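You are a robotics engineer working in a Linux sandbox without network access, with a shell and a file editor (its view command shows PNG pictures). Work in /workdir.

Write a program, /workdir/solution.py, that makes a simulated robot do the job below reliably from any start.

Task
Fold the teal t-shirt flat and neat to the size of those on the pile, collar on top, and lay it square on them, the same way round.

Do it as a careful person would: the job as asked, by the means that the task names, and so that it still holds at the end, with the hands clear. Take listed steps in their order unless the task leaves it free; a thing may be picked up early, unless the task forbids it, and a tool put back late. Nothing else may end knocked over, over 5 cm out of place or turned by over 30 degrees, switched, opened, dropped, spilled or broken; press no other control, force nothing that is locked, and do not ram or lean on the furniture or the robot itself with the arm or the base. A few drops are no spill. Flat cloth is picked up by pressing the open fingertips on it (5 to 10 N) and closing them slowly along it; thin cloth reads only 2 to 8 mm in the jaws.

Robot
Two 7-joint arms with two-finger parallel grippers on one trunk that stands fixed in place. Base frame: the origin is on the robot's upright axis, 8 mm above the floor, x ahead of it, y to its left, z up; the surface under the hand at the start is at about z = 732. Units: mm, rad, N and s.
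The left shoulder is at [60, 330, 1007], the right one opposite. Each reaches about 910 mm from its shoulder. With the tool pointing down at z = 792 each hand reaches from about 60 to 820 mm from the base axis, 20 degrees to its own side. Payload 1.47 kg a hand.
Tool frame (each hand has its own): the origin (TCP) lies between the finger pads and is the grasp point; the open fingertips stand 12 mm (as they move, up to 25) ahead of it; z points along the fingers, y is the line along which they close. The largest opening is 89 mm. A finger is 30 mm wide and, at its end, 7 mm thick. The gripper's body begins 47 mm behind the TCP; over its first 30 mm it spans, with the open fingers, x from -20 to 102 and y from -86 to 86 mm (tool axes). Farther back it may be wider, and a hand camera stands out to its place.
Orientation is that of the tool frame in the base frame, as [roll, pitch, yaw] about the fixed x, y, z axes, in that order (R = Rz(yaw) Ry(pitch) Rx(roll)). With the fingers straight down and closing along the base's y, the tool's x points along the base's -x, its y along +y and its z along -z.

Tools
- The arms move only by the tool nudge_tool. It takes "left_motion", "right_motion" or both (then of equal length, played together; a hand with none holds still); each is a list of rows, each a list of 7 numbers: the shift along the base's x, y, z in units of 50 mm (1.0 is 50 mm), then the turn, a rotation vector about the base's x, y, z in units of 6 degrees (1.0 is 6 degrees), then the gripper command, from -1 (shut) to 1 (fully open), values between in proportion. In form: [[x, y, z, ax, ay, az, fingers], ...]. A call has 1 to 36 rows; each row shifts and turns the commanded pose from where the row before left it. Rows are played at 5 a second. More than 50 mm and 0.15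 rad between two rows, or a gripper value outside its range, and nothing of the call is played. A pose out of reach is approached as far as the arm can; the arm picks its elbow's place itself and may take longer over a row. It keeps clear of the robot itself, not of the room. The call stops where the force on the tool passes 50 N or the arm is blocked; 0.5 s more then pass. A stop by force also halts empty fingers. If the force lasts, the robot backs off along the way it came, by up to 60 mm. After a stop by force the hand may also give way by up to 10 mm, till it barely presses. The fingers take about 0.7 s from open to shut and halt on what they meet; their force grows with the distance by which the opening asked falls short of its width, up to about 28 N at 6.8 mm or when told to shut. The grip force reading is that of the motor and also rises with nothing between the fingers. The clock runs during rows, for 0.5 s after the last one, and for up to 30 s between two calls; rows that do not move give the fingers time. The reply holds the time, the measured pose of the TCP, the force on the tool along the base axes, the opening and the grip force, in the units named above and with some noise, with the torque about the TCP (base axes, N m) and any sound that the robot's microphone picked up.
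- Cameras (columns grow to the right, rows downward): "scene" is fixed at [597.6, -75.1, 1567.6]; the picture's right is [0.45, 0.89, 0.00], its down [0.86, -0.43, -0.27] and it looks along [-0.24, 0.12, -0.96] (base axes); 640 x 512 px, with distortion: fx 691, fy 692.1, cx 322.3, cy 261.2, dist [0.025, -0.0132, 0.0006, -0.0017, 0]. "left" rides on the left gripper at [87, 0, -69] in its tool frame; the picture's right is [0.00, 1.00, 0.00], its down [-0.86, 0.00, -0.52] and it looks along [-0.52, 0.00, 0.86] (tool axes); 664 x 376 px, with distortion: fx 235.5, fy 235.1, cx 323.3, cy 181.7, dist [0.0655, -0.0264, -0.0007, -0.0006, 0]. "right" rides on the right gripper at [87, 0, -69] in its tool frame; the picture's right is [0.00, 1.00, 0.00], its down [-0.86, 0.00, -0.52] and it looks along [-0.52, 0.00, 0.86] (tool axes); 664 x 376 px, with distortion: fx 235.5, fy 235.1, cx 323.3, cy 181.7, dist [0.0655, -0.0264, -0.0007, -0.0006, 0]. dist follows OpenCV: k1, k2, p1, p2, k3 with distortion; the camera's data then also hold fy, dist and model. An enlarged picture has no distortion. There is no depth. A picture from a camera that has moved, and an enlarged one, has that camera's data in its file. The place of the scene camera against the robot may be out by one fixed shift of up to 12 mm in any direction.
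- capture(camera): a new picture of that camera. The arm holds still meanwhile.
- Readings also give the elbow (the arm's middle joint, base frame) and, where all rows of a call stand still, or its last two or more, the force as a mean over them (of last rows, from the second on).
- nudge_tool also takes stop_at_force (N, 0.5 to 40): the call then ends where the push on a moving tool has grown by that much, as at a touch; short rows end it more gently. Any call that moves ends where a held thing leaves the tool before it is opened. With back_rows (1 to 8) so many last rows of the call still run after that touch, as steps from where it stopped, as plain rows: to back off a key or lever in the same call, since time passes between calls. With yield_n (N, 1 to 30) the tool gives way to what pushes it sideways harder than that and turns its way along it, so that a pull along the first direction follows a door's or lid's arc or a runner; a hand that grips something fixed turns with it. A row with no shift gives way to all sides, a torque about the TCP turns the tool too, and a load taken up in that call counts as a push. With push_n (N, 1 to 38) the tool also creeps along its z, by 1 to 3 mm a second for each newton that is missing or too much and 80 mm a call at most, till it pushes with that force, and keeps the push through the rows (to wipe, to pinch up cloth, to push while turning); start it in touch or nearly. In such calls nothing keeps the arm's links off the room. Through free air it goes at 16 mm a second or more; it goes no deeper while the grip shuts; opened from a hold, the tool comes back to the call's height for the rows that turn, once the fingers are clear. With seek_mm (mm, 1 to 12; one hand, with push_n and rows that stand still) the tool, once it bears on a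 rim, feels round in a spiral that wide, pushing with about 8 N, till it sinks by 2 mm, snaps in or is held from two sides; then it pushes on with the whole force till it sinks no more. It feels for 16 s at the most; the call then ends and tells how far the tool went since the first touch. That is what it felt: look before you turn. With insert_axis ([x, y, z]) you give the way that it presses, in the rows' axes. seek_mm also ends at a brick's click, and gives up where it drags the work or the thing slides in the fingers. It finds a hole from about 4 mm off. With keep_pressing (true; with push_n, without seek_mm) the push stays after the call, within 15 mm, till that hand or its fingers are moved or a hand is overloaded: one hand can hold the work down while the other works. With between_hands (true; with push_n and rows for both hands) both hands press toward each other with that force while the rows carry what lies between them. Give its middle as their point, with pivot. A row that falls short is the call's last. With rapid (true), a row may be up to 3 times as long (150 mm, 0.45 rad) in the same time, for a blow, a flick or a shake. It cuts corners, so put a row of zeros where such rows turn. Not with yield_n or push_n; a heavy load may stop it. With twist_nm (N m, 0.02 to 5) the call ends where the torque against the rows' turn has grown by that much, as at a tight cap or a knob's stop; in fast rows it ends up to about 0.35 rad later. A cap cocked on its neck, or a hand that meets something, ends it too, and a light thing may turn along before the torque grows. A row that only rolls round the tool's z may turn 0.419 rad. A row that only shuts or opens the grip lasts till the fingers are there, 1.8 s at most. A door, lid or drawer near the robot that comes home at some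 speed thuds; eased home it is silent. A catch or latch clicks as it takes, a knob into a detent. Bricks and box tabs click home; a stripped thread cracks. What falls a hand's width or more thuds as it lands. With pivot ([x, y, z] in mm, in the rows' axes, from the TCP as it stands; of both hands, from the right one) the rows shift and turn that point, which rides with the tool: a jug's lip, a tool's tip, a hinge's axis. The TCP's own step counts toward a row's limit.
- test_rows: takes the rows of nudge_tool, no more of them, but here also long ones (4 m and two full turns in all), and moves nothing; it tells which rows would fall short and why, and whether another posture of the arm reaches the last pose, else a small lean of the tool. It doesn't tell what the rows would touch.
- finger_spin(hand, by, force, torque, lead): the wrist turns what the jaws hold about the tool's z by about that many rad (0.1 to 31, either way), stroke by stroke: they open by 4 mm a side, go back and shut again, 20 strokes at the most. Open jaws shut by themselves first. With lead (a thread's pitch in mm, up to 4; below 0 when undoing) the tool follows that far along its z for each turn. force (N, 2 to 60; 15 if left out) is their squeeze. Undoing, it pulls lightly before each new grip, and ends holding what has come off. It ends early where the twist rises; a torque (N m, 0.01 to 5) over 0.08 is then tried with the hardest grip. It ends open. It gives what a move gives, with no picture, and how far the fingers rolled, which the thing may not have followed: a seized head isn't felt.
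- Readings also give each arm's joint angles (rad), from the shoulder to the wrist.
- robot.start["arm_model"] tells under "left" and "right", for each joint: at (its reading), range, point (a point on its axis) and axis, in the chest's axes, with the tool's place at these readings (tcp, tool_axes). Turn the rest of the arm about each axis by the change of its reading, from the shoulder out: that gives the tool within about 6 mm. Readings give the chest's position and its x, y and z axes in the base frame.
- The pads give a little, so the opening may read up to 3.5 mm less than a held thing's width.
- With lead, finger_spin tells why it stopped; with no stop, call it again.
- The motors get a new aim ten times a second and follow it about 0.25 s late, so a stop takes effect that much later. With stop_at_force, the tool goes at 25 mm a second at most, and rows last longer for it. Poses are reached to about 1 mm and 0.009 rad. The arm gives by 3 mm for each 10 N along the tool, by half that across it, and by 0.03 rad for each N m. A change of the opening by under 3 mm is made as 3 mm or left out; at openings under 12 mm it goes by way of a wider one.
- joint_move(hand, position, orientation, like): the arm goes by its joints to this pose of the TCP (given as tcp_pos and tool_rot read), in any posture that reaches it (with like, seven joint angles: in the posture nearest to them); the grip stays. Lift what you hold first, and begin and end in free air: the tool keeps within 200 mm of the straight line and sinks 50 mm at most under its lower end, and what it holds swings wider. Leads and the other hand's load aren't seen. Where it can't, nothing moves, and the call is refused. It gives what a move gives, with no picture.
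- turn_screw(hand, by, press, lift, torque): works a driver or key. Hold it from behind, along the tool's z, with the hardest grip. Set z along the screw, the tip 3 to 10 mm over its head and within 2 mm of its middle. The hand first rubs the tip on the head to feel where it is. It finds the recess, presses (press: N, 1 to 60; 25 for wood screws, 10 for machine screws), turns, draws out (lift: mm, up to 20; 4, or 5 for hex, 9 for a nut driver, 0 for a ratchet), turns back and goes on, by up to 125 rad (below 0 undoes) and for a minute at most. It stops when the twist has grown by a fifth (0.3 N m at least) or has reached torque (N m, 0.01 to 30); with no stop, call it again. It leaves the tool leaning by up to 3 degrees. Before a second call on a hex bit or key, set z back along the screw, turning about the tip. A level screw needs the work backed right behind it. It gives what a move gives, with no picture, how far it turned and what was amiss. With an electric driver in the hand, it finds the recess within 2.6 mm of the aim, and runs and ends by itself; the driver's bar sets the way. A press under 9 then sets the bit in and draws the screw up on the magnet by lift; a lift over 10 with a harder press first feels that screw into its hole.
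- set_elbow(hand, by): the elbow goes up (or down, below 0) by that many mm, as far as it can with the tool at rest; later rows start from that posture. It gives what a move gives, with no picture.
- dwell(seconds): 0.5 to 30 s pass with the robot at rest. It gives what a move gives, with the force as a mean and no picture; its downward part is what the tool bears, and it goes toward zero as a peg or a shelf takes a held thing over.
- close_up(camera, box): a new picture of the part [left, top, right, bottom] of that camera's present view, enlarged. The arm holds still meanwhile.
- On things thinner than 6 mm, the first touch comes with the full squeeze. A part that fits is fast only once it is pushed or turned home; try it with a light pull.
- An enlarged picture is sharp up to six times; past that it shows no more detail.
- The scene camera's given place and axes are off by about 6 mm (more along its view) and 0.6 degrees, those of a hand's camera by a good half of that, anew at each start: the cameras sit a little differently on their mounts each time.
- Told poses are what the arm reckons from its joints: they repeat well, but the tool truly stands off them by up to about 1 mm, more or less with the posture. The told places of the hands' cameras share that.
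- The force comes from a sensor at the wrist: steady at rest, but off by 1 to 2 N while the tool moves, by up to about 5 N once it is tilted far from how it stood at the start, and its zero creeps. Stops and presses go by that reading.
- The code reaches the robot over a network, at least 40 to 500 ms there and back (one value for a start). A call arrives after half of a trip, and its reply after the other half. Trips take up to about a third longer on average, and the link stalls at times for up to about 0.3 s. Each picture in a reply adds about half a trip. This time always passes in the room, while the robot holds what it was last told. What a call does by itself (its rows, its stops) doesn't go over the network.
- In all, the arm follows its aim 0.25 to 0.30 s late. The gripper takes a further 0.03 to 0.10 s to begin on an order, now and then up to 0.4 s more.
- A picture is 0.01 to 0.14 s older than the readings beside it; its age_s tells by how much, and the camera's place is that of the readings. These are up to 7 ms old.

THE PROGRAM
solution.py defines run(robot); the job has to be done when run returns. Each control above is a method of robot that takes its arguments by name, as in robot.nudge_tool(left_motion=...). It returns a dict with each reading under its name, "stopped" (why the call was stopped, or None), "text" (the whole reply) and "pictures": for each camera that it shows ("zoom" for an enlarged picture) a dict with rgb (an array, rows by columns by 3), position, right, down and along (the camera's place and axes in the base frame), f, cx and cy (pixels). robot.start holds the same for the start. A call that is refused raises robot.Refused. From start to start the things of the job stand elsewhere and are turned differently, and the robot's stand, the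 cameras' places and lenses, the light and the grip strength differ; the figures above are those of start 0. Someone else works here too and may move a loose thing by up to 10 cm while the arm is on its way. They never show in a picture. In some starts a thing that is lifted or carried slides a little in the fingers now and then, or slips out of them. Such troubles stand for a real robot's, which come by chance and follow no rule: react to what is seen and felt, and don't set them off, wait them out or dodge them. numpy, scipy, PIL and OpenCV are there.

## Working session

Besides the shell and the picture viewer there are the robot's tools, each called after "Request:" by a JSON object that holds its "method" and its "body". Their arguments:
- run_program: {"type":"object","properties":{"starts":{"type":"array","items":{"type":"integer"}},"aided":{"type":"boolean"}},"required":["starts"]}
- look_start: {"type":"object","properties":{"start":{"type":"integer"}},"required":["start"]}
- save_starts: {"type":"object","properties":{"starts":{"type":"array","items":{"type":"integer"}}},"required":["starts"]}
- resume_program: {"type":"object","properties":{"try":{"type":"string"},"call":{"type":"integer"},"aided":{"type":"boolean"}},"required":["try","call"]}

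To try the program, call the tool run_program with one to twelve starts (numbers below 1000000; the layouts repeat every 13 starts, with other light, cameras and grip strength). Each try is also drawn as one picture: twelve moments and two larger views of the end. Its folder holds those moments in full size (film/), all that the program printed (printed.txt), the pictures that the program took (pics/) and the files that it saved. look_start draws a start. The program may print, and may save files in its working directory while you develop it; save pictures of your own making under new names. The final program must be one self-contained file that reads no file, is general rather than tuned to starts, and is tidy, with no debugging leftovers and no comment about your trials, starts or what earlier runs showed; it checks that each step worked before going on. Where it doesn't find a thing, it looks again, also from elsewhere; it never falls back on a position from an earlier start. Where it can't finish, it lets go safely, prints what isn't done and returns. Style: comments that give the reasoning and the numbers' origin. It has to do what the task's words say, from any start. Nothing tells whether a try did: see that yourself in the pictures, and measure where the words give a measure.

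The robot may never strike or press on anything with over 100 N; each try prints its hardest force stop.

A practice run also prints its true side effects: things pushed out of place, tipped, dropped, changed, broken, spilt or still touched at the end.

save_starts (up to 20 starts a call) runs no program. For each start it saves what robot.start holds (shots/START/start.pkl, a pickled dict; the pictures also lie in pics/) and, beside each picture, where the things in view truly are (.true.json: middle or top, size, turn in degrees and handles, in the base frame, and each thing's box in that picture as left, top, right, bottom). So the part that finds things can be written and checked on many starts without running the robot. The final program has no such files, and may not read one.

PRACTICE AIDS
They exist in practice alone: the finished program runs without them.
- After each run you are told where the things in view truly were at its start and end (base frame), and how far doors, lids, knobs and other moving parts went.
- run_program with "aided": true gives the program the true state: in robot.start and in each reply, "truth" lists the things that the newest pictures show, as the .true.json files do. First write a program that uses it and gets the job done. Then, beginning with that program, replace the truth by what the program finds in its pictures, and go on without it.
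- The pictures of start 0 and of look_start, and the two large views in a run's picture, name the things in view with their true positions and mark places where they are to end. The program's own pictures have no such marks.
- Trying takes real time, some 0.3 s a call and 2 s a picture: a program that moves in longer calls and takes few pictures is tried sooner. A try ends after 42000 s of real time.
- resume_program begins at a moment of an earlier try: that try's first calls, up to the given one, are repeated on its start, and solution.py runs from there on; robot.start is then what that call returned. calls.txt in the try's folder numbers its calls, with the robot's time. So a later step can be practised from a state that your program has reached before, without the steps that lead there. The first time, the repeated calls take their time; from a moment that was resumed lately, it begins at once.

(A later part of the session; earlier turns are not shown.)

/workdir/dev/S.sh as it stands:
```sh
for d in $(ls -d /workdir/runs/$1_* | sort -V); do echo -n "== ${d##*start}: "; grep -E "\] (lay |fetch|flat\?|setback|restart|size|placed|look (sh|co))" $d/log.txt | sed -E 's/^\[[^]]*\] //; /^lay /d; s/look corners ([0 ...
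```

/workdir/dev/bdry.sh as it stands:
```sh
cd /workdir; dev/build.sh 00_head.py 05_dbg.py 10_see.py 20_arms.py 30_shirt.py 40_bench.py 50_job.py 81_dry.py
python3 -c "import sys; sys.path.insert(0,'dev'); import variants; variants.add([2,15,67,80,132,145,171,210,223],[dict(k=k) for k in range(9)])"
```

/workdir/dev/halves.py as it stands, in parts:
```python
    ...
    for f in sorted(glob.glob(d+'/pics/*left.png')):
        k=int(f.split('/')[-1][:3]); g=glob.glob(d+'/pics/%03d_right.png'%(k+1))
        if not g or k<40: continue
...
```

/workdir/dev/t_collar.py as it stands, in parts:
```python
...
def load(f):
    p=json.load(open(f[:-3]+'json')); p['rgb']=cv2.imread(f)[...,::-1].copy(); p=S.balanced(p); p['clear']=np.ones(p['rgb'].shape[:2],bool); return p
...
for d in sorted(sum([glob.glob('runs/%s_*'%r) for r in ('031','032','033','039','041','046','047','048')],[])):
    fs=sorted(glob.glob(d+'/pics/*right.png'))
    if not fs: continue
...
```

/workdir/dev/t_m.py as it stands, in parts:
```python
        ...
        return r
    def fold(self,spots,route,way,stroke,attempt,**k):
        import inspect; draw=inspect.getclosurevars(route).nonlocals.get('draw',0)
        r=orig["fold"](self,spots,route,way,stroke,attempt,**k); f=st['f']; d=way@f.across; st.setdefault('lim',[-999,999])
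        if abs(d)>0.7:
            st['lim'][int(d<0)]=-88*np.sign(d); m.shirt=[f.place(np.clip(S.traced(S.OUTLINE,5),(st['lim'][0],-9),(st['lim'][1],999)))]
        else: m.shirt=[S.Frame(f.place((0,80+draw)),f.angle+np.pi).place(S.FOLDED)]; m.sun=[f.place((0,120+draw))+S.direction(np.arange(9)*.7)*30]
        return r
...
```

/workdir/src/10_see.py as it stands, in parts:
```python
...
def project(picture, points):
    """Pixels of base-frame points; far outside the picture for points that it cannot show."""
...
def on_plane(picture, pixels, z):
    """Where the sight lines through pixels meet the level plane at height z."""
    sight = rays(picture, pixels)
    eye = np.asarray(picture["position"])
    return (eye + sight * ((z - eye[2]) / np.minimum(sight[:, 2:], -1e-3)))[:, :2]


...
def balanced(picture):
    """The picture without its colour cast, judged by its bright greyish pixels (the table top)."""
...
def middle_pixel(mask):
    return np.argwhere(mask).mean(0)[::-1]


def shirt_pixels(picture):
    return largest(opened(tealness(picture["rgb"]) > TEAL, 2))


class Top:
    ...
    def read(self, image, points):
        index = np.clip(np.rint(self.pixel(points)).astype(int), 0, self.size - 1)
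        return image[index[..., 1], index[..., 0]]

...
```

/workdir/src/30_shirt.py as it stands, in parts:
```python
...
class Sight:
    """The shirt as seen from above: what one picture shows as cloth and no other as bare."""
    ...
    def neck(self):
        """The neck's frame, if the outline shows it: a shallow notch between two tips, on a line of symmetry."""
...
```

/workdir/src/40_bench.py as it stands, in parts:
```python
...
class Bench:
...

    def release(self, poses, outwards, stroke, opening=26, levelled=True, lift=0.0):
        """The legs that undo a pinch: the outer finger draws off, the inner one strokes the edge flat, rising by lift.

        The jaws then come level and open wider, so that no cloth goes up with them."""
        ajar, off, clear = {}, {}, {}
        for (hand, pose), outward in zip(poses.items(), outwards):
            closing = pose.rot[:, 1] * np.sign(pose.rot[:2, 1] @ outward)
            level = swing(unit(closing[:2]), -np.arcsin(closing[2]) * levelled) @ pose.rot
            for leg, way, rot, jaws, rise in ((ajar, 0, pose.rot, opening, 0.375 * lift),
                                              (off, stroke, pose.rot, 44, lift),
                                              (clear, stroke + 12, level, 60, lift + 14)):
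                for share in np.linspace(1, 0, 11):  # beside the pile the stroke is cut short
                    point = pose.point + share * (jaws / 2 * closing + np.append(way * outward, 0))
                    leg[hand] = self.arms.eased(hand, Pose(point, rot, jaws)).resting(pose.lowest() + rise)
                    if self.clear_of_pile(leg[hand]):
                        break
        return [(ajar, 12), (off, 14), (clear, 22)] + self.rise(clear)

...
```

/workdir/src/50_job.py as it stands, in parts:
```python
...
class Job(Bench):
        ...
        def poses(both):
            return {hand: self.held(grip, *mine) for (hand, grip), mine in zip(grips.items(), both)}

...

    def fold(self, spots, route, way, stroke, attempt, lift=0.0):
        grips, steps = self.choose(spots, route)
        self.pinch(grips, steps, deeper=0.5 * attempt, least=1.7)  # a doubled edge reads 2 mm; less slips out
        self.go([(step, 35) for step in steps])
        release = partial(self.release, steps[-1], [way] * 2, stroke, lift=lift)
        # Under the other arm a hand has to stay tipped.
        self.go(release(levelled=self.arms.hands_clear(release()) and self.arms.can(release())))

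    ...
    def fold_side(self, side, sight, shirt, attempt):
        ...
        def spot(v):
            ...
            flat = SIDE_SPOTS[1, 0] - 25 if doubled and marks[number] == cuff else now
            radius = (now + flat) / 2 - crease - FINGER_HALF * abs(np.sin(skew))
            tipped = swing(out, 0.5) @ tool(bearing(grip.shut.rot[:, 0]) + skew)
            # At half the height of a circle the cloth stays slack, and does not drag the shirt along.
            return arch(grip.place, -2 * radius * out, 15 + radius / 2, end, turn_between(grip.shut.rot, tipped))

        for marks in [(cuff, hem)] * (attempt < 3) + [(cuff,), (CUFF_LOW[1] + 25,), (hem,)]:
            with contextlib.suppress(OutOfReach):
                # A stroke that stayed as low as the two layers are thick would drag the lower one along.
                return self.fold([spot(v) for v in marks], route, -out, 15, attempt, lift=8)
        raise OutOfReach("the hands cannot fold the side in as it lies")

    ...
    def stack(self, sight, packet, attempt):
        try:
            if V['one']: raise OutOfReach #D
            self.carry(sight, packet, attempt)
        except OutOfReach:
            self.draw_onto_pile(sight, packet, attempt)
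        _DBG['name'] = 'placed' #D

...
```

View /workdir/view/o.png

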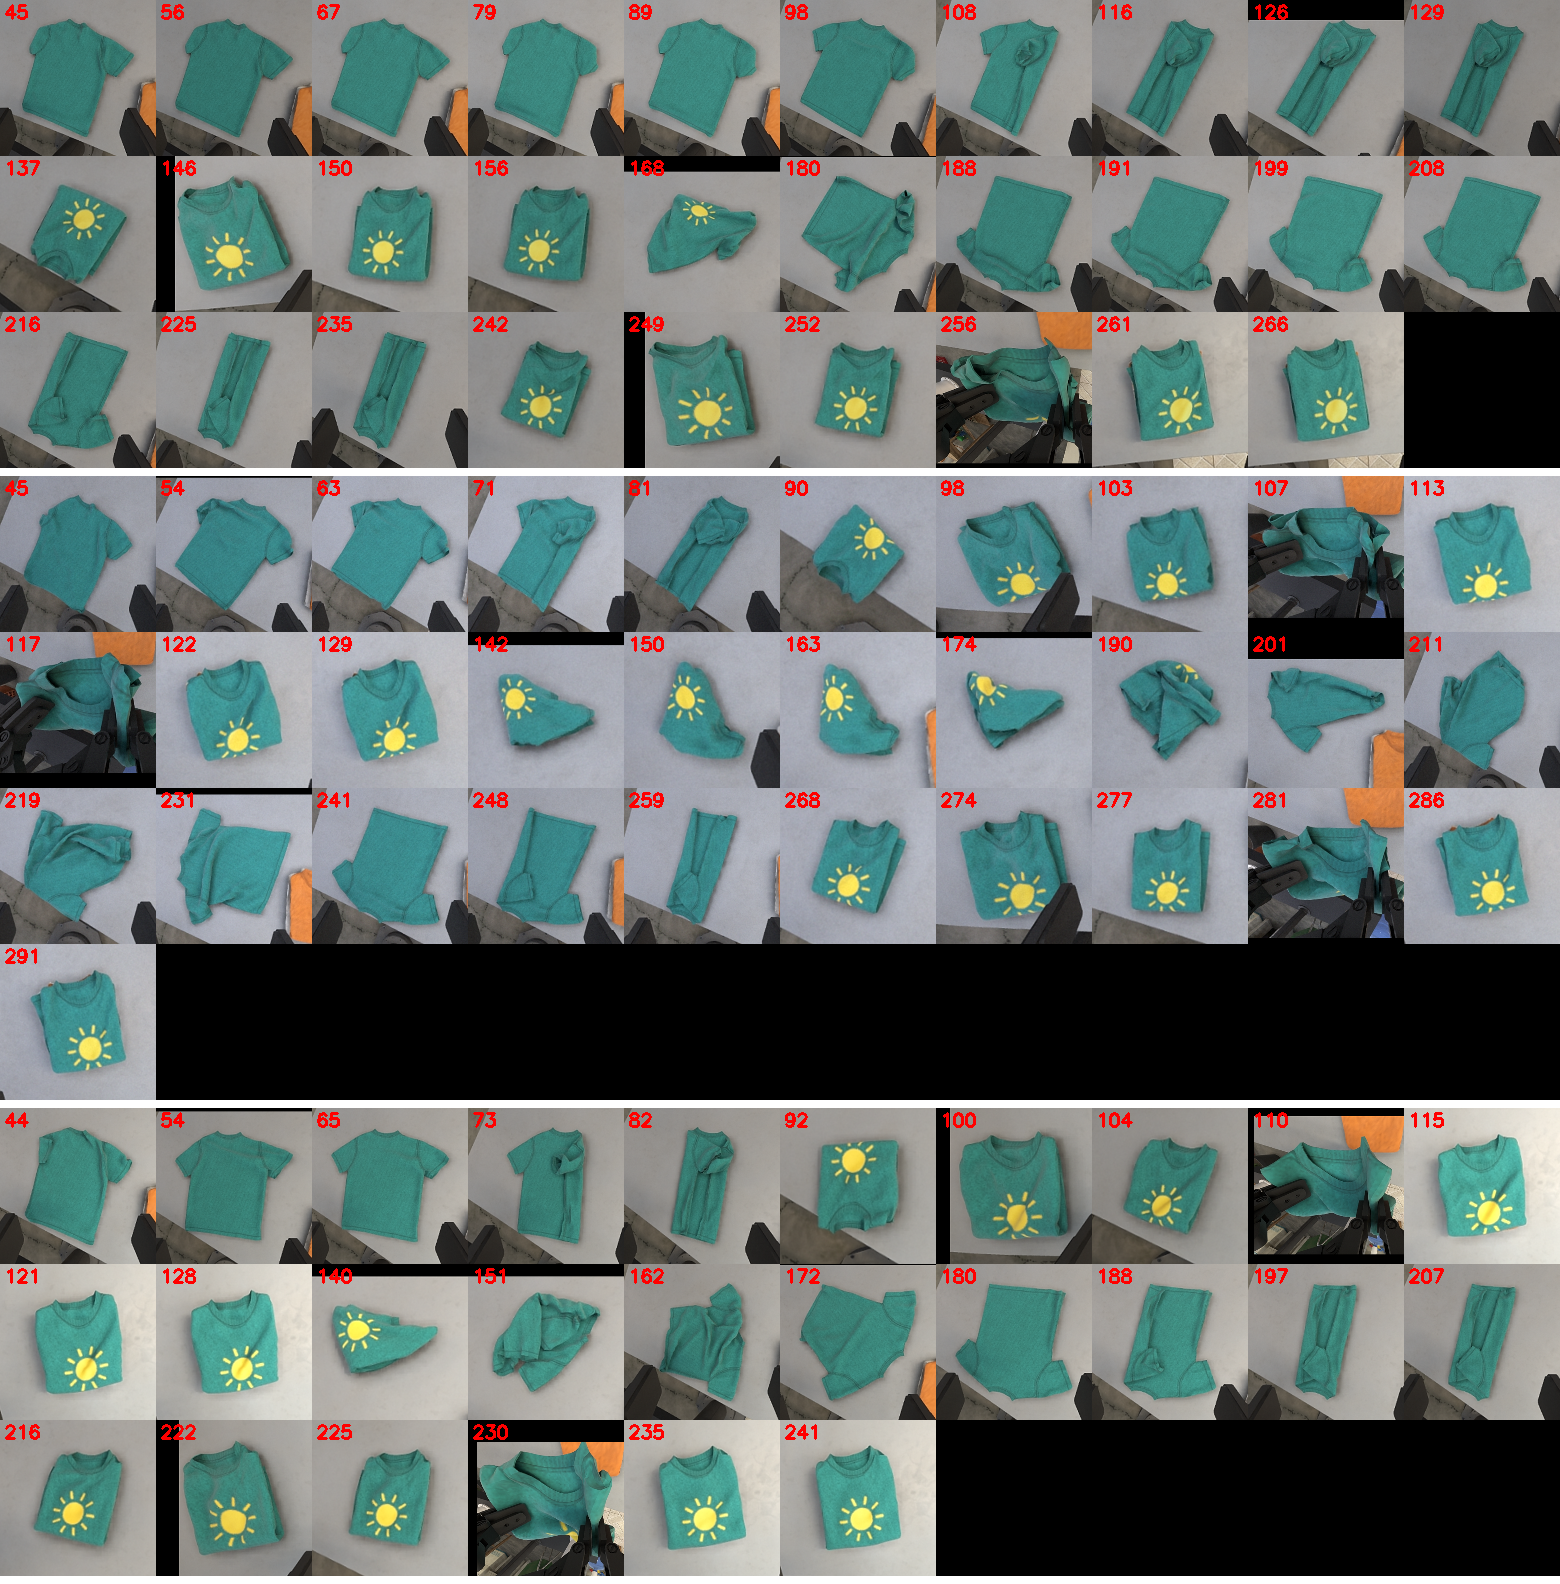

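```bash
cd /workdir && sed -n 1,5p runs/054_start259/calls.txt | cut -c1-300; cat > dev/first.py <<'P'
# the pictures in which exactly one side is folded in (by area), for final builds
import sys,glob,json,cv2,numpy as np
sys.path.insert(0,'old'); import final_v13 as S
ims=[];Z=195
for d in sorted(glob.glob('runs/'+sys.argv[1])):
    prev=0
    for f in sorted(glob.glob(d+'/pics/*right.png'),key=lambda f:int(f.split('/')[-1].split('_')[0])):
        p=json.load(open(f[:-3]+'json')); p['rgb']=cv2.imread(f)[...,::-1].copy(); p=S.balanced(p); p['clear']=np.ones(p['rgb'].shape[:2],bool)
        m=S.shirt_pixels(p)
        if m.sum()<1500: continue
        c=S.on_plane(p,S.middle_pixel(m),745)[0]
        try: s=S.Sight([p],c,745)
        except Exception: continue
        a=s.area/S.FLAT_AREA
        if prev>0.85 and 0.66<a<0.84 and s.print_area<200:
            g=np.stack(np.meshgrid(np.arange(Z)-Z/2,np.arange(Z)-Z/2),-1)*500/Z
            px=S.project(p,np.dstack([s.centre-g[...,::-1],np.full((Z,Z),745)]))
            im=cv2.remap(p['rgb'],px,None,cv2.INTER_CUBIC)[...,::-1].copy()
            cv2.putText(im,d[-3:]+':'+f.split('/')[-1][:3],(4,14),0,0.45,(0,0,255),1); ims.append(im)
        prev=a if s.neck() else 0
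while len(ims)%8: ims.append(np.zeros_like(ims[0]))
cv2.imwrite(sys.argv[2],np.vstack([np.hstack(ims[i:i+8]) for i in range(0,len(ims),8)]))
P
python3 dev/first.py '048_*' view/a.png & python3 dev/first.py '054_*' view/b.png; wait; python3 -c "
import cv2,numpy as np
cv2.imwrite('view/o.png',np.vstack([cv2.imread('view/a.png'),np.full((10,1560,3),255,np.uint8),cv2.imread('view/b.png')]))"
```

```text
1 3.6 s joint_move
2 7.2 s joint_move
3 7.3 s capture
4 7.6 s capture
5 10.3 s nudge_tool
```

View /workdir/view/o.png

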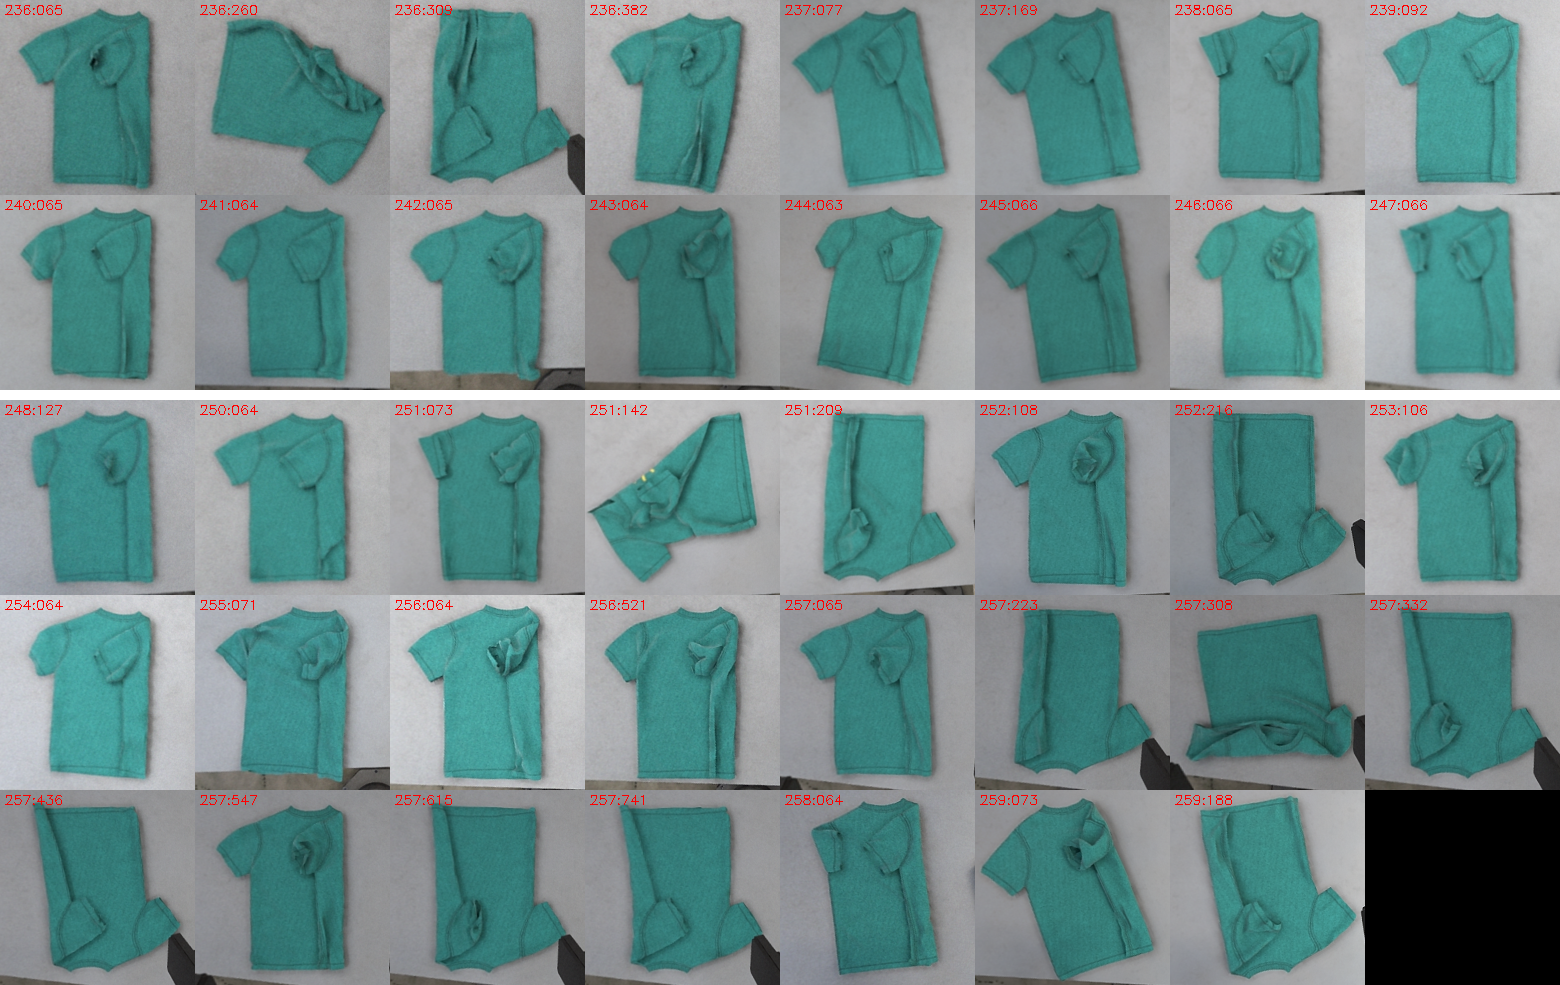

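```bash
cd /workdir && python3 - <<'P'
def sub(f, a, b):
    s = open('src/'+f).read()
    assert s.count(a) == 1, (f, a, s.count(a))
    open('src/'+f, 'w').write(s.replace(a, b))
sub('40_bench.py', '''levelled=True, lift=0.0):
        """The legs that undo a pinch: the outer finger draws off, the inner one strokes the edge flat, rising by lift.

        The jaws then come level and open wider, so that no cloth goes up with them."""
''', '''levelled=True, lifts=(0, 0)):
        """The legs that undo a pinch: the outer finger draws off, the inner one strokes the edge flat.

        Meanwhile each hand rises by its lift. The jaws then come level and open wider, so that no cloth goes up."""
''')
sub('40_bench.py', '''        for (hand, pose), outward in zip(poses.items(), outwards):
''', '''        for (hand, pose), outward, lift in zip(poses.items(), outwards, lifts):
''')
sub('50_job.py', 'attempt, lift=0.0):', 'attempt, lifts=(0, 0)):')
sub('50_job.py', 'stroke, lift=lift)', 'stroke, lifts=lifts)')
sub('50_job.py', '''                # A stroke that stayed as low as the two layers are thick would drag the lower one along.
                return self.fold([spot(v) for v in marks], route, -out, 15, attempt, lift=8)
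''', '''                # A low stroke flattens the sleeve, but at the hem it would drag the lower layer along.
                return self.fold([spot(v) for v in marks], route, -out, 15, attempt, [8 * (v == hem) for v in marks])
''')
P
sed -i 's/def fold(self,spots,route,way,stroke,attempt,\*\*k):/def fold(self,spots,route,way,stroke,attempt,*k):/; s/stroke,attempt,\*\*k)/stroke,attempt,*k)/' dev/t_m.py
python3 dev/hist.py 054_start257 40 900 12
```

```text
(no output)
```

View /workdir/view/o.png

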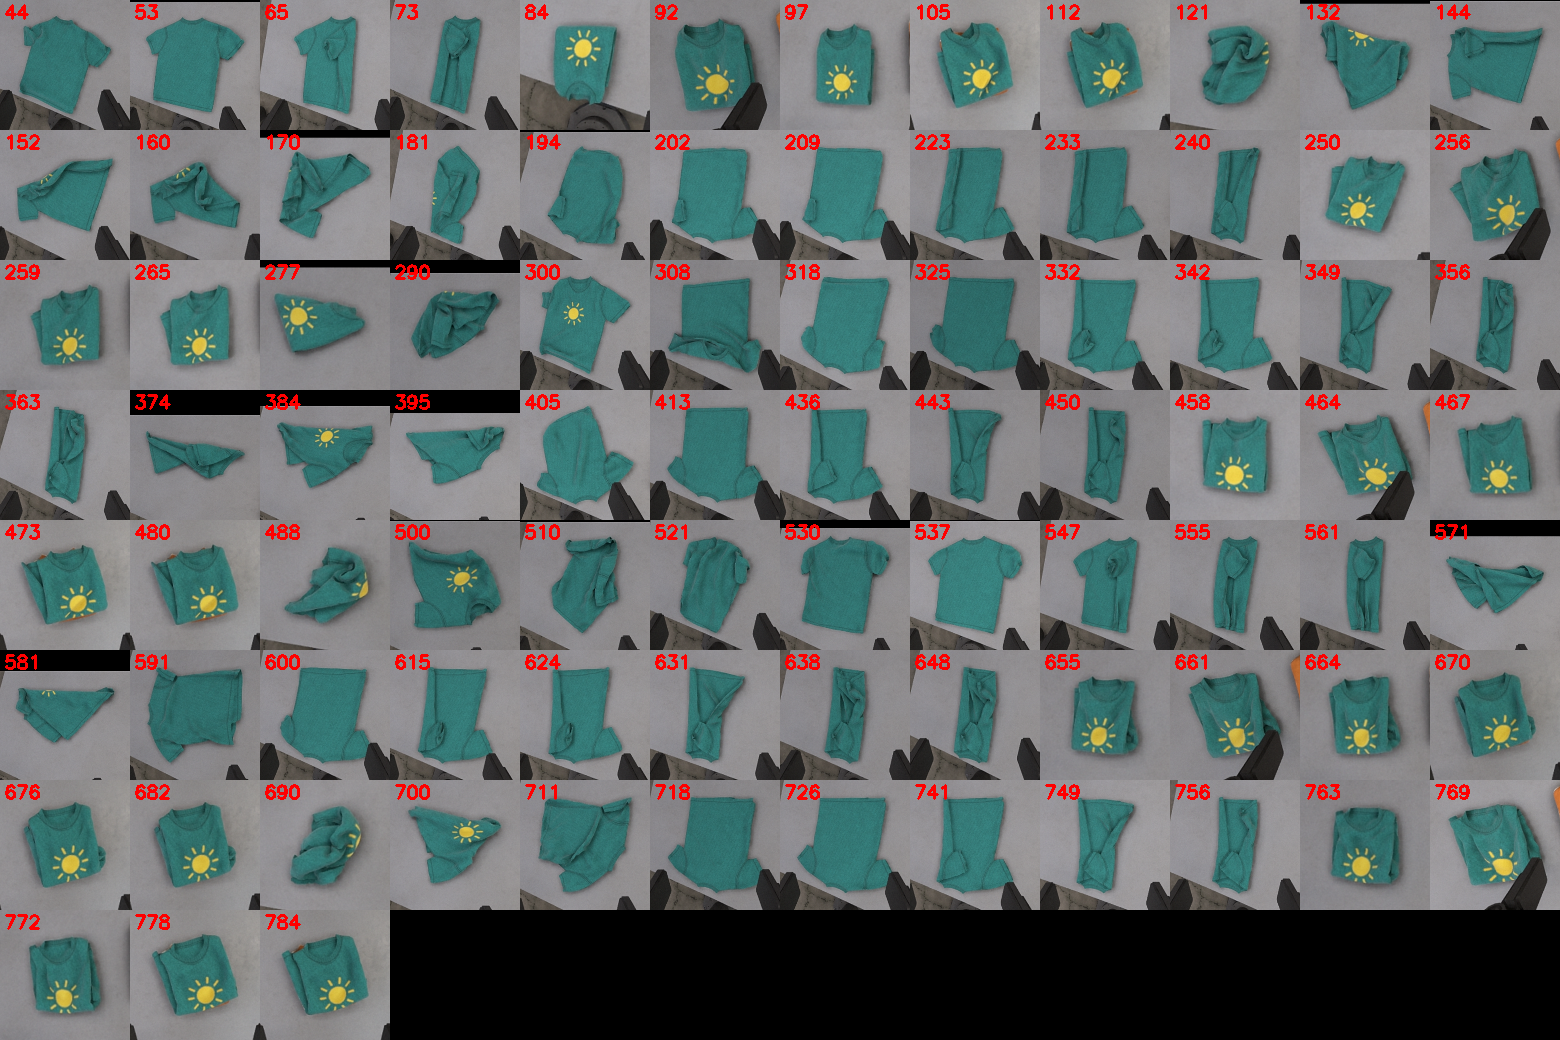

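View /workdir/runs/054_start249/film.png

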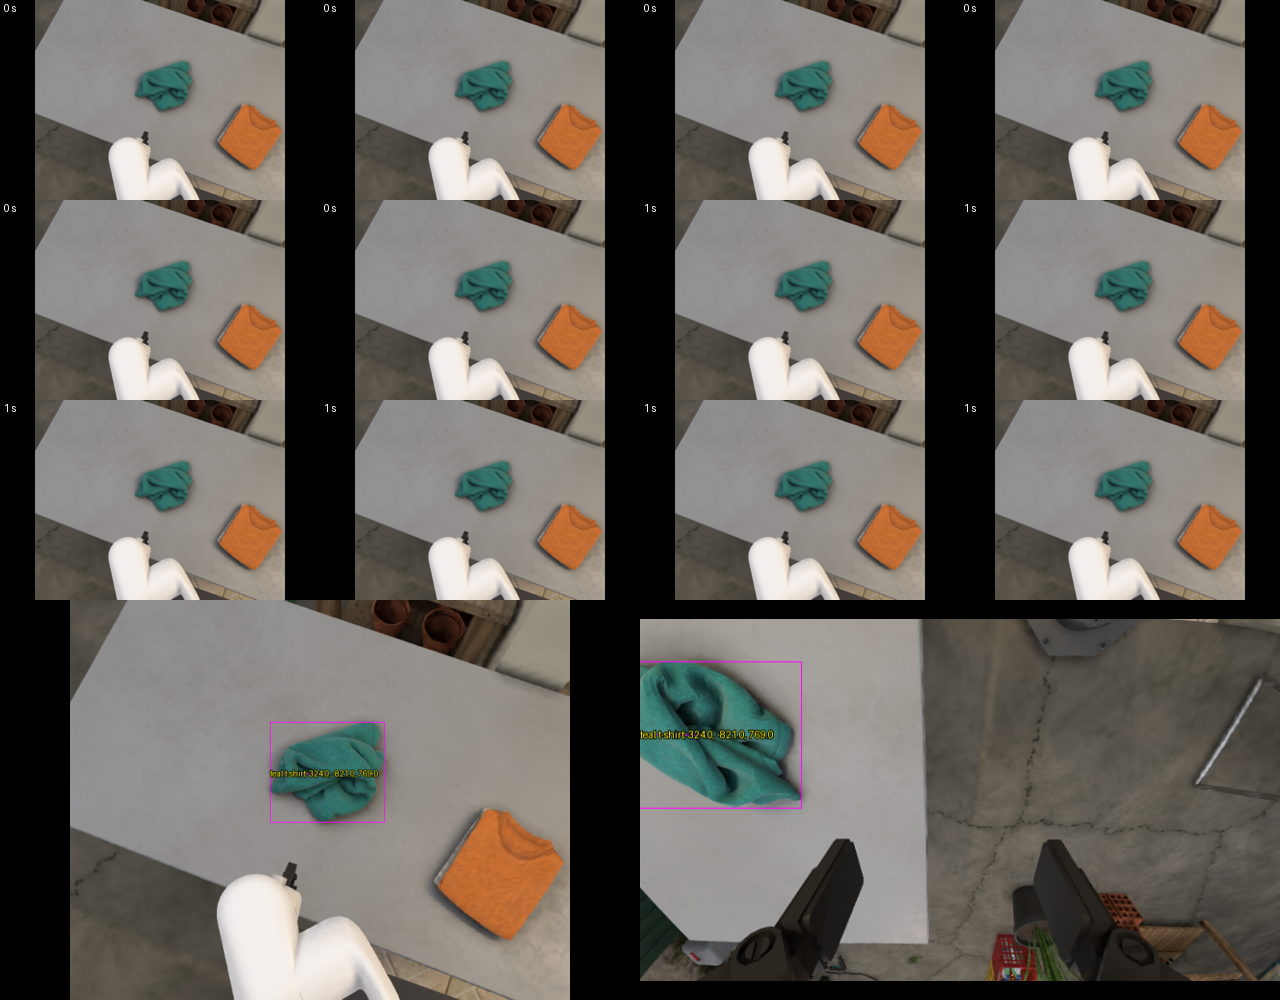

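```bash
cd /workdir; for s in 10 36 153 23 49 127 140 236 229; do echo "== $s"; grep -hE "\] (lay |lays|flat\?|restart|size|look side|look half)" runs/049_start$s/log.txt | sed -E 's/^\[[^]]*\] //' | python3 -c "
import sys,re
lay=flat=lays=None;out=[];ns=0
for l in sys.stdin:
    l=l.strip()
    if l.startswith('lays'): lays=l[5:22]
    elif l.startswith('lay '): lay=l
    elif l.startswith('flat?'): flat=l.split()
    elif l.startswith('look side'): ns+=1
    elif l.startswith('size'): out.append(re.sub(r' \d+\.0 ',' ',l[5:],1))
    elif l.startswith('restart'): print('  ',lays,lay[4:42],'eff',flat[3],'sides',ns,out[:2],l[8:40]); out=[];ns=0
print('  ',lays,lay[4:42],'eff',flat[3],'sides',ns,out[:2],'END')
" 2>/dev/null; done
```

```text
== 10
   [(45, 90, -1), (4 [776, -52] 90.0 [-1.  0.] 300.53 eff 24.45 sides 2 ['[183, 237] 3.46 204.0', '[200, 228] 6.39 128.0'] the folded shirt is not as neat 
   [(34, 90, 1), (35 [491, -37] 90.0 [1. 0.] 298.62 eff 21.17 sides 4 [] the shirt is not folded in half
   [(34, 90, 1), (34 [491, -37] 90.0 [1. 0.] 302.43 eff 21.14 sides 3 ['[210, 222] 5.97 1224.0', '[217, 227] 6.67 612.0'] the folded shirt is not as neat 
   [(45, 90, -1), (4 [776, -52] 90.0 [-1.  0.] 299.17 eff 23.27 sides 2 ['[186, 242] 3.81 48.0', '[198, 241] 2.99 352.0'] END
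== 36
   [(48, 90, -1), (5 [782, -50] 90.0 [-1.  0.] 299.33 eff 27.82 sides 2 ['[196, 236] 2.36 24.0', '[209, 232] 4.39 28.0'] the shirt does not lie square on
   [(48, 90, -1), (4 [782, -50] 90.0 [-1.  0.] 301.75 eff 23.89 sides 1 ['[190, 224] 2.39 0.0', '[207, 226] 4.61 88.0'] END
== 153
   [(45, 90, -1), (4 [778, -48] 90.0 [-1.  0.] 295.66 eff 27.49 sides 2 ['[196, 224] 3.7 168.0', '[206, 228] 4.22 244.0'] END
== 23
   [(357, 130, -1),  [757, -216] 130.0 [-0.77 -0.64] 295.05 eff 259.64 sides 3 ['[192, 217] 4.86 1592.0'] the folded shirt is not as neat 
   [(322, 130, 1), ( [547, -411] 130.0 [0.77 0.64] 298.34 eff 243.38 sides 4 ['[197, 217] 4.42 484.0', '[211, 220] 4.33 412.0'] END
== 49
   [(361, 130, -1),  [771, -226] 130.0 [-0.77 -0.64] 293.96 eff 276.39 sides 2 ['[214, 221] 5.63 3416.0'] the folded shirt is not as neat 
   [(321, 130, 1), ( [546, -406] 130.0 [0.77 0.64] 301.83 eff 231.14 sides 2 [] the shirt no longer lies flat
   [(315, 130, 1), ( [546, -406] 130.0 [0.77 0.64] 292.98 eff 239.58 sides 4 ['[204, 220] 4.66 908.0', '[203, 223] 4.92 856.0'] the folded shirt is not as neat 
   [(315, 130, 1), ( [546, -406] 130.0 [0.77 0.64] 293.29 eff 252.19 sides 4 [] the shirt is not folded in half
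   [(319, 130, 1), ( [546, -406] 130.0 [0.77 0.64] 297.67 eff 244.34 sides 0 [] the shirt no longer lies flat
   [(315, 130, 1), ( [546, -406] 130.0 [0.77 0.64] 293.04 eff 236.86 sides 2 [] the shirt no longer lies flat
   [(356, 130, -1),  [756, -226] 130.0 [-0.77 -0.64] 303.55 eff 255.08 sides 3 ['[191, 214] 5.03 2180.0'] the folded shirt is not as neat 
   [(356, 130, -1),  [756, -226] 130.0 [-0.77 -0.64] 303.55 eff 255.08 sides 0 [] END
== 127
   [(363, 130, -1),  [769, -217] 130.0 [-0.77 -0.64] 301.72 eff 262.78 sides 2 ['[212, 211] 7.13 2476.0'] the folded shirt is not as neat 
   [(363, 130, -1),  [769, -217] 130.0 [-0.77 -0.64] 301.67 eff 261.41 sides 3 [] no hand can turn the shirt where
   [(323, 130, 1), ( [559, -412] 130.0 [0.77 0.64] 299.93 eff 239.92 sides 3 ['[198, 211] 5.25 1040.0', '[195, 215] 3.99 292.0'] END
== 140
   [(355, 130, -1),  [755, -216] 130.0 [-0.77 -0.64] 295.68 eff 251.9 sides 3 ['[194, 207] 5.42 924.0', '[213, 217] 8.16 284.0'] the folded shirt is not as neat 
   [(355, 130, -1),  [755, -216] 130.0 [-0.77 -0.64] 300.42 eff 260.7 sides 3 ['[194, 229] 3.73 876.0', '[205, 225] 3.81 448.0'] the folded shirt is not as neat 
   [(350, 130, -1),  [755, -231] 130.0 [-0.77 -0.64] 296.29 eff 250.87 sides 2 [] no hand can turn the shirt where
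   [(217, 119, 1), ( [830, -246] 130.0 [-0.77 -0.64] 302.74 eff 250.87 sides 0 [] END
== 236
   [(8, 90, -1), (13 [694, -3] 90.0 [-1.  0.] 300.28 eff 6.01 sides 2 ['[191, 218] 2.7 292.0', '[196, 229] 2.62 4.0'] END
== 229
   [(189, 80, -1), ( [804, 117] 80.0 [-0.98  0.17] 298.24 eff 116.07 sides 1 [] a side is not folded as it shoul
   [(189, 80, -1), ( [804, 117] 80.0 [-0.98  0.17] 298.17 eff 107.33 sides 2 [] the shirt no longer lies flat
   [(189, 80, -1), ( [804, 117] 80.0 [-0.98  0.17] 298.27 eff 145.47 sides 1 [] the shirt no longer lies flat
   [(188, 80, -1), ( [804, 117] 80.0 [-0.98  0.17] 296.77 eff 116.57 sides 2 ['[207, 241] 3.75 8.0', '[203, 243] 3.51 0.0'] END
```

```bash
cd /workdir && ls runs/054_start257/pics | grep right.png | tr '\n' ' ' | sed 's/_right.png//g'; echo; awk '{printf "%s%s ", ($4=="capture"?"|"$1:""), ($4=="test_rows"?"t":($4=="nudge_tool"?"N":($4=="joint_move"?"J":"")))}' runs/054_start257/calls.txt | sed 's/t /t/g; s/N /N/g; s/J /J/g'; echo; grep -hE "\] (lay |grips|no way|test|widths|setback|look side|look half|side \[|half )" runs/049_start10/log.txt | sed -E 's/^\[[^]]*\] //' | cut -c1-200 | awk '/^lay \[491/{c++} c>=1' | head -90
```

```text
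000 005 011 019 032 044 053 065 073 084 092 097 105 112 121 132 144 152 160 170 181 194 202 209 223 233 240 250 256 259 265 277 290 300 308 318 325 332 342 349 356 363 374 384 395 405 413 436 443 450 458 464 467 473 480 488 500 510 521 530 537 547 555 561 571 581 591 600 615 624 631 638 648 655 661 664 670 676 682 690 700 711 718 726 741 749 756 763 769 772 778 784 
JJ|3 |4 NNNN|9 NNNN|14 |15 tNNNNNN|23 |24 tNNNNNN|32 |33 tNNNN|39 |40 tNNtNJJ|48 |49 tNNtN|55 |56 tNNNJJ|63 |64 tNNNNN|71 NJ|74 |75 tNNNN|81 NNJJN|87 tNNNNN|94 |95 tNNNNNN|103 |104 tNNNNNNNJ|114 |115 tNNNN|121 |122 tNNNN|128 |129 tNNNNNN|137 |138 tNNNNNNN|147 |148 tNNNNNNJJ|158 |159 tNNNN|165 |166 tNNNN|172 |173 ttttttNNtNN|185 |186 tNNNNJJ|194 |195 tNNtN|201 |202 tNNtNJ|209 |210 tNNNN|216 N|218 |219 NNJJ|224 |225 tNNNNNNN|234 |235 tNNNNNNNJJ|246 |247 tNNNNNNN|256 |257 tNNNN|263 |264 tNNNNNN|272 |273 tNNNN|279 |280 tNNtN|286 |287 tNNNNJJ|295 |296 tNNtN|302 |303 tNNtN|309 |310 NNJJ|315 |316 tNNNNNNNJ|326 |327 tNNNNNN|335 |336 tNNNNNNJ|345 |346 tNNNNNNN|355 |356 tNNNN|362 |363 tttttttttttttttttNNtN|385 |386 tNNtN|392 |393 tNNtN|399 |400 tNNtN|406 |407 tNNNN|413 N|415 |416 tNNNN|422 NNJJN|428 tNNNNN|435 |436 tNNNNNNNJ|446 |447 tNNNNNNJ|456 |457 tNNNNNNN|466 |467 tNNNNNN|475 |476 tNNNN|482 |483 tNNtNNJ|491 |492 ttNNtN|499 |500 NNJJ|505 |506 tNNNNNNN|515 |516 tNNNNNN|524 |525 tNNNNNNN|534 |535 tNNNNJ|542 |543 tttttttttNNtN|557 |558 tNNNNJJ|566 |567 tNNtN|573 |574 tNNtN|580 |581 tNNNNJJ|589 |590 tNNtN|596 |597 tNNNN|603 N|605 |606 tNNNN|612 NNNN|617 NNJJN|623 tNNNNN|630 |631 tNNNNNNN|640 |641 tNNNNNNN|650 |651 tNNNN|657 |658 tNNNNJ|665 |666 tttttttttNNtN|680 |681 tNNtN|687 |688 tNNtN|694 |695 tNNtN|701 |702 tNNNN|708 N|710 |711 tNNNN|717 tNNNN|723 NNJJ
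lay [491, -37] 90.0 [1. 0.] 281.8
grips 1.92 [('left', 61, 0, 0), ('right', -59, 0, 0)]
lay [491, -37] 90.0 [1. 0.] 296.31
grips 2.08 [('left', -53, 36, 38), ('right', 45, 12, 25)]
lay [836, -52] 90.0 [-1.  0.] 265.42
grips 1.93 [('left', 62, 0, 0), ('right', -59, 0, 0)]
lay [491, -37] 90.0 [1. 0.] 298.62
side [236, 295]
side [157, 45]
test left hand would fall short: row 7, 8, 9, 10 (row 7: the arm would meet the other arm; short by 14.0 mm and 0.035 rad; another posture of the arm reaches the last pose)
test left hand would fall short: row 7, 8, 9, 10 (row 7: the arm would meet the other arm; short by 14.0 mm and 0.035 rad; another posture of the arm reaches the last pose)
test left hand would fall short: row 7, 8, 9, 10 (row 7: the arm would meet the other arm; short by 14.0 mm and 0.035 rad; another posture of the arm reaches the last pose)
test left hand would fall short: row 7, 8, 9, 10 (row 7: the arm would meet the other arm; short by 14.0 mm and 0.035 rad; another posture of the arm reaches the last pose)
test left hand would fall short: row 7, 8, 9, 10 (row 7: the arm would meet the other arm; short by 12.0 mm and 0.035 rad; another posture of the arm reaches the last pose)
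test left hand would fall short: row 7, 8, 9, 10 (row 7: the arm would meet the other arm; short by 14.0 mm and 0.035 rad; another posture of the arm reaches the last pose)
test left hand would fall short: row 7, 8, 9, 10 (row 7: the arm would meet the other arm; short by 11.0 mm and 0.035 rad; another posture of the arm reaches the last pose)
test left hand would fall short: row 7, 8, 9, 10 (row 7: the arm would meet the other arm; short by 22.0 mm and 0.052 rad; another posture of the arm reaches the last pose)
no way [48, 26] 48 8
side [236, 295]
grips 0.33 [('left', -2, 0, 25)]
look side1 115368.0 0.0 True
widths 5.09 427.94 [[128, 117, 105, 93, 86], [155, 158, 160, 247, 168]]
setback a side is not folded as it should be
widths 2.65 428.07 [[129, 118, 107, 95, 89], [154, 157, 158, 245, 166]]
side [97, 295]
side [97, 295]
side [100, 270]
side [125, 53]
grips 1.42 [('left', -1, 24, 40)]
look side1 107100.0 0.0 True
widths 2.97 424.48 [[89, 88, 89, 92, 87], [151, 156, 159, 246, 167]]
side [-241, 302]
side [-154, 45]
no way [47, 24] 0 0
side [-241, 302]
grips 0.21 [('right', -3, 0, 28)]
look side-1 76328.0 0.0 True
widths 5.09 420.08 [[95, 93, 91, 92, 85], [115, 107, 91, 90, 88]]
setback a side is not folded as it should be
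widths 3.96 420.69 [[90, 89, 90, 92, 87], [119, 111, 93, 90, 87]]
side [-91, 307]
side [-91, 307]
side [-88, 270]
side [-117, 53]
grips 1.05 [('right', -4, 12, 31)]
look side-1 74828.0 0.0 True
widths 3.38 425.09 [[97, 93, 92, 93, 86], [92, 94, 91, 91, 87]]
half 189.14 80 [array([ 68., 417.]), array([-70., 416.])]
grips 1.14 [('left', 84, -6, 23), ('right', -95, 0, 9)]
setback the jaws caught too little cloth
setback the shirt is not folded in half
widths 3.37 431.6 [[96, 97, 95, 94, 87], [95, 98, 92, 91, 89]]
half 189.56 80 [array([ 69., 412.]), array([-72., 417.])]
grips 0.99 [('left', 84, 0, 17), ('right', -95, 0, 6)]
setback the jaws caught too little cloth
setback the shirt is not folded in half
widths 3.82 427.51 [[94, 97, 97, 94, 89], [97, 99, 92, 91, 89]]
half 188.52 80 [array([ 69., 414.]), array([-73., 415.])]
grips 0.86 [('left', 84, 0, 12), ('right', -95, 0, 3)]
setback stopped in row 4 (left hand): the held thing left the tool; the commanded pose is now the measured one
setback the shirt is not folded in half
widths 8.19 406.8 [[94, 97, 96, 93, 85], [98, 100, 96, 93, 88]]
grips 2.39 [('left', 12, 30, 35), ('right', -63, 6, 9)]
lay [776, -82] 80.0 [-0.98  0.17] 167.68
grips 2.09 [('left', 27, 0, 0), ('right', -46, 0, 0)]
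lay [446, -7] 80.0 [ 0.98 -0.17] 156.55
grips 2.08 [('left', 55, 0, 0), ('right', -63, 0, 0)]
lay [491, -22] 90.0 [1. 0.] 264.06
grips 1.87 [('left', -49, 12, 31), ('right', 46, 11, 25)]
lay [836, -52] 90.0 [-1.  0.] 268.13
grips 1.95 [('left', 62, 0, 0), ('right', -58, 0, 0)]
lay [491, -37] 90.0 [1. 0.] 302.43
side [243, 308]
side [157, 45]
test left hand would fall short: row 2, 6, 7, 8, 9, 10 (row 2: the arm would meet the other arm; short by 26.0 mm and 0.0 rad; another posture of the arm reaches the last pose)
test left hand would fall short: row 2, 3, 7, 8, 9, 10 (row 2: the arm would meet the other arm; short by 37.0 mm and 0.0 rad; another posture of the arm reaches the last pose)
test left hand would fall short: row 8, 9, 10 (row 8: the arm would meet the other arm; short by 26.0 mm and 0.0 rad; another posture of the arm reaches the last pose)
test left hand would fall short: row 2, 6, 7, 8, 9, 10 (row 2: the arm would meet the other arm; short by 12.0 mm and 0.0 rad; another posture of the arm reaches the last pose)
test left hand would fall short: row 3, 6, 7, 8, 9, 10 (row 3: the arm would meet the other arm; short by 13.0 mm and 0.0 rad; another posture of the arm reaches the last pose)
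test left hand would fall short: row 8, 9, 10 (row 8: the arm would meet the other arm; short by 26.0 mm and 0.0 rad; another posture of the arm reaches the last pose)
test left hand would fall short: row 8, 9, 10 (row 8: the arm would meet the other arm; short by 32.0 mm and 0.0 rad; another posture of the arm reaches the last pose)
test left hand would fall short: row 2, 6, 7, 8, 9, 10 (row 2: the arm would meet the other arm; short by 14.0 mm and 0.0 rad; another posture of the arm reaches the last pose)
test left hand would fall short: row 2, 6, 7, 8, 9, 10 (row 2: the arm would meet the other arm; short by 8.0 mm and 0.0 rad; another posture of the arm reaches the last pose)
test left hand would fall short: row 2, 5, 6, 7, 8, 9, 10 (row 2: the arm would meet the other arm; short by 14.0 mm and 0.0 rad; another posture of the arm reaches the last pose)
test left hand would fall short: row 2, 6, 7, 8, 9, 10 (row 2: the arm would meet the other arm; short by 22.0 mm and 0.0 rad; another posture of the arm reaches the last pose)
test left hand would fall short: row 8, 9, 10 (row 8: the arm would meet the other arm; short by 33.0 mm and 0.017 rad; another posture of the arm reaches the last pose)
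test left hand would fall short: row 8, 9, 10 (row 8: the arm would meet the other arm; short by 11.0 mm and 0.0 rad; another posture of the arm reaches the last pose)
test left hand would fall short: row 8, 9, 10 (row 8: the arm would meet the other arm; short by 7.0 mm and 0.0 rad; another posture of the arm reaches the last pose)
test left hand would fall short: row 8, 9, 10 (row 8: the arm would meet the other arm; short by 7.0 mm and 0.0 rad; another posture of the arm reaches the last pose)
test left hand would fall short: row 8, 9 (row 8: the arm would meet the other arm; short by 33.0 mm and 0.017 rad; another posture of the arm reaches the last pose)
```

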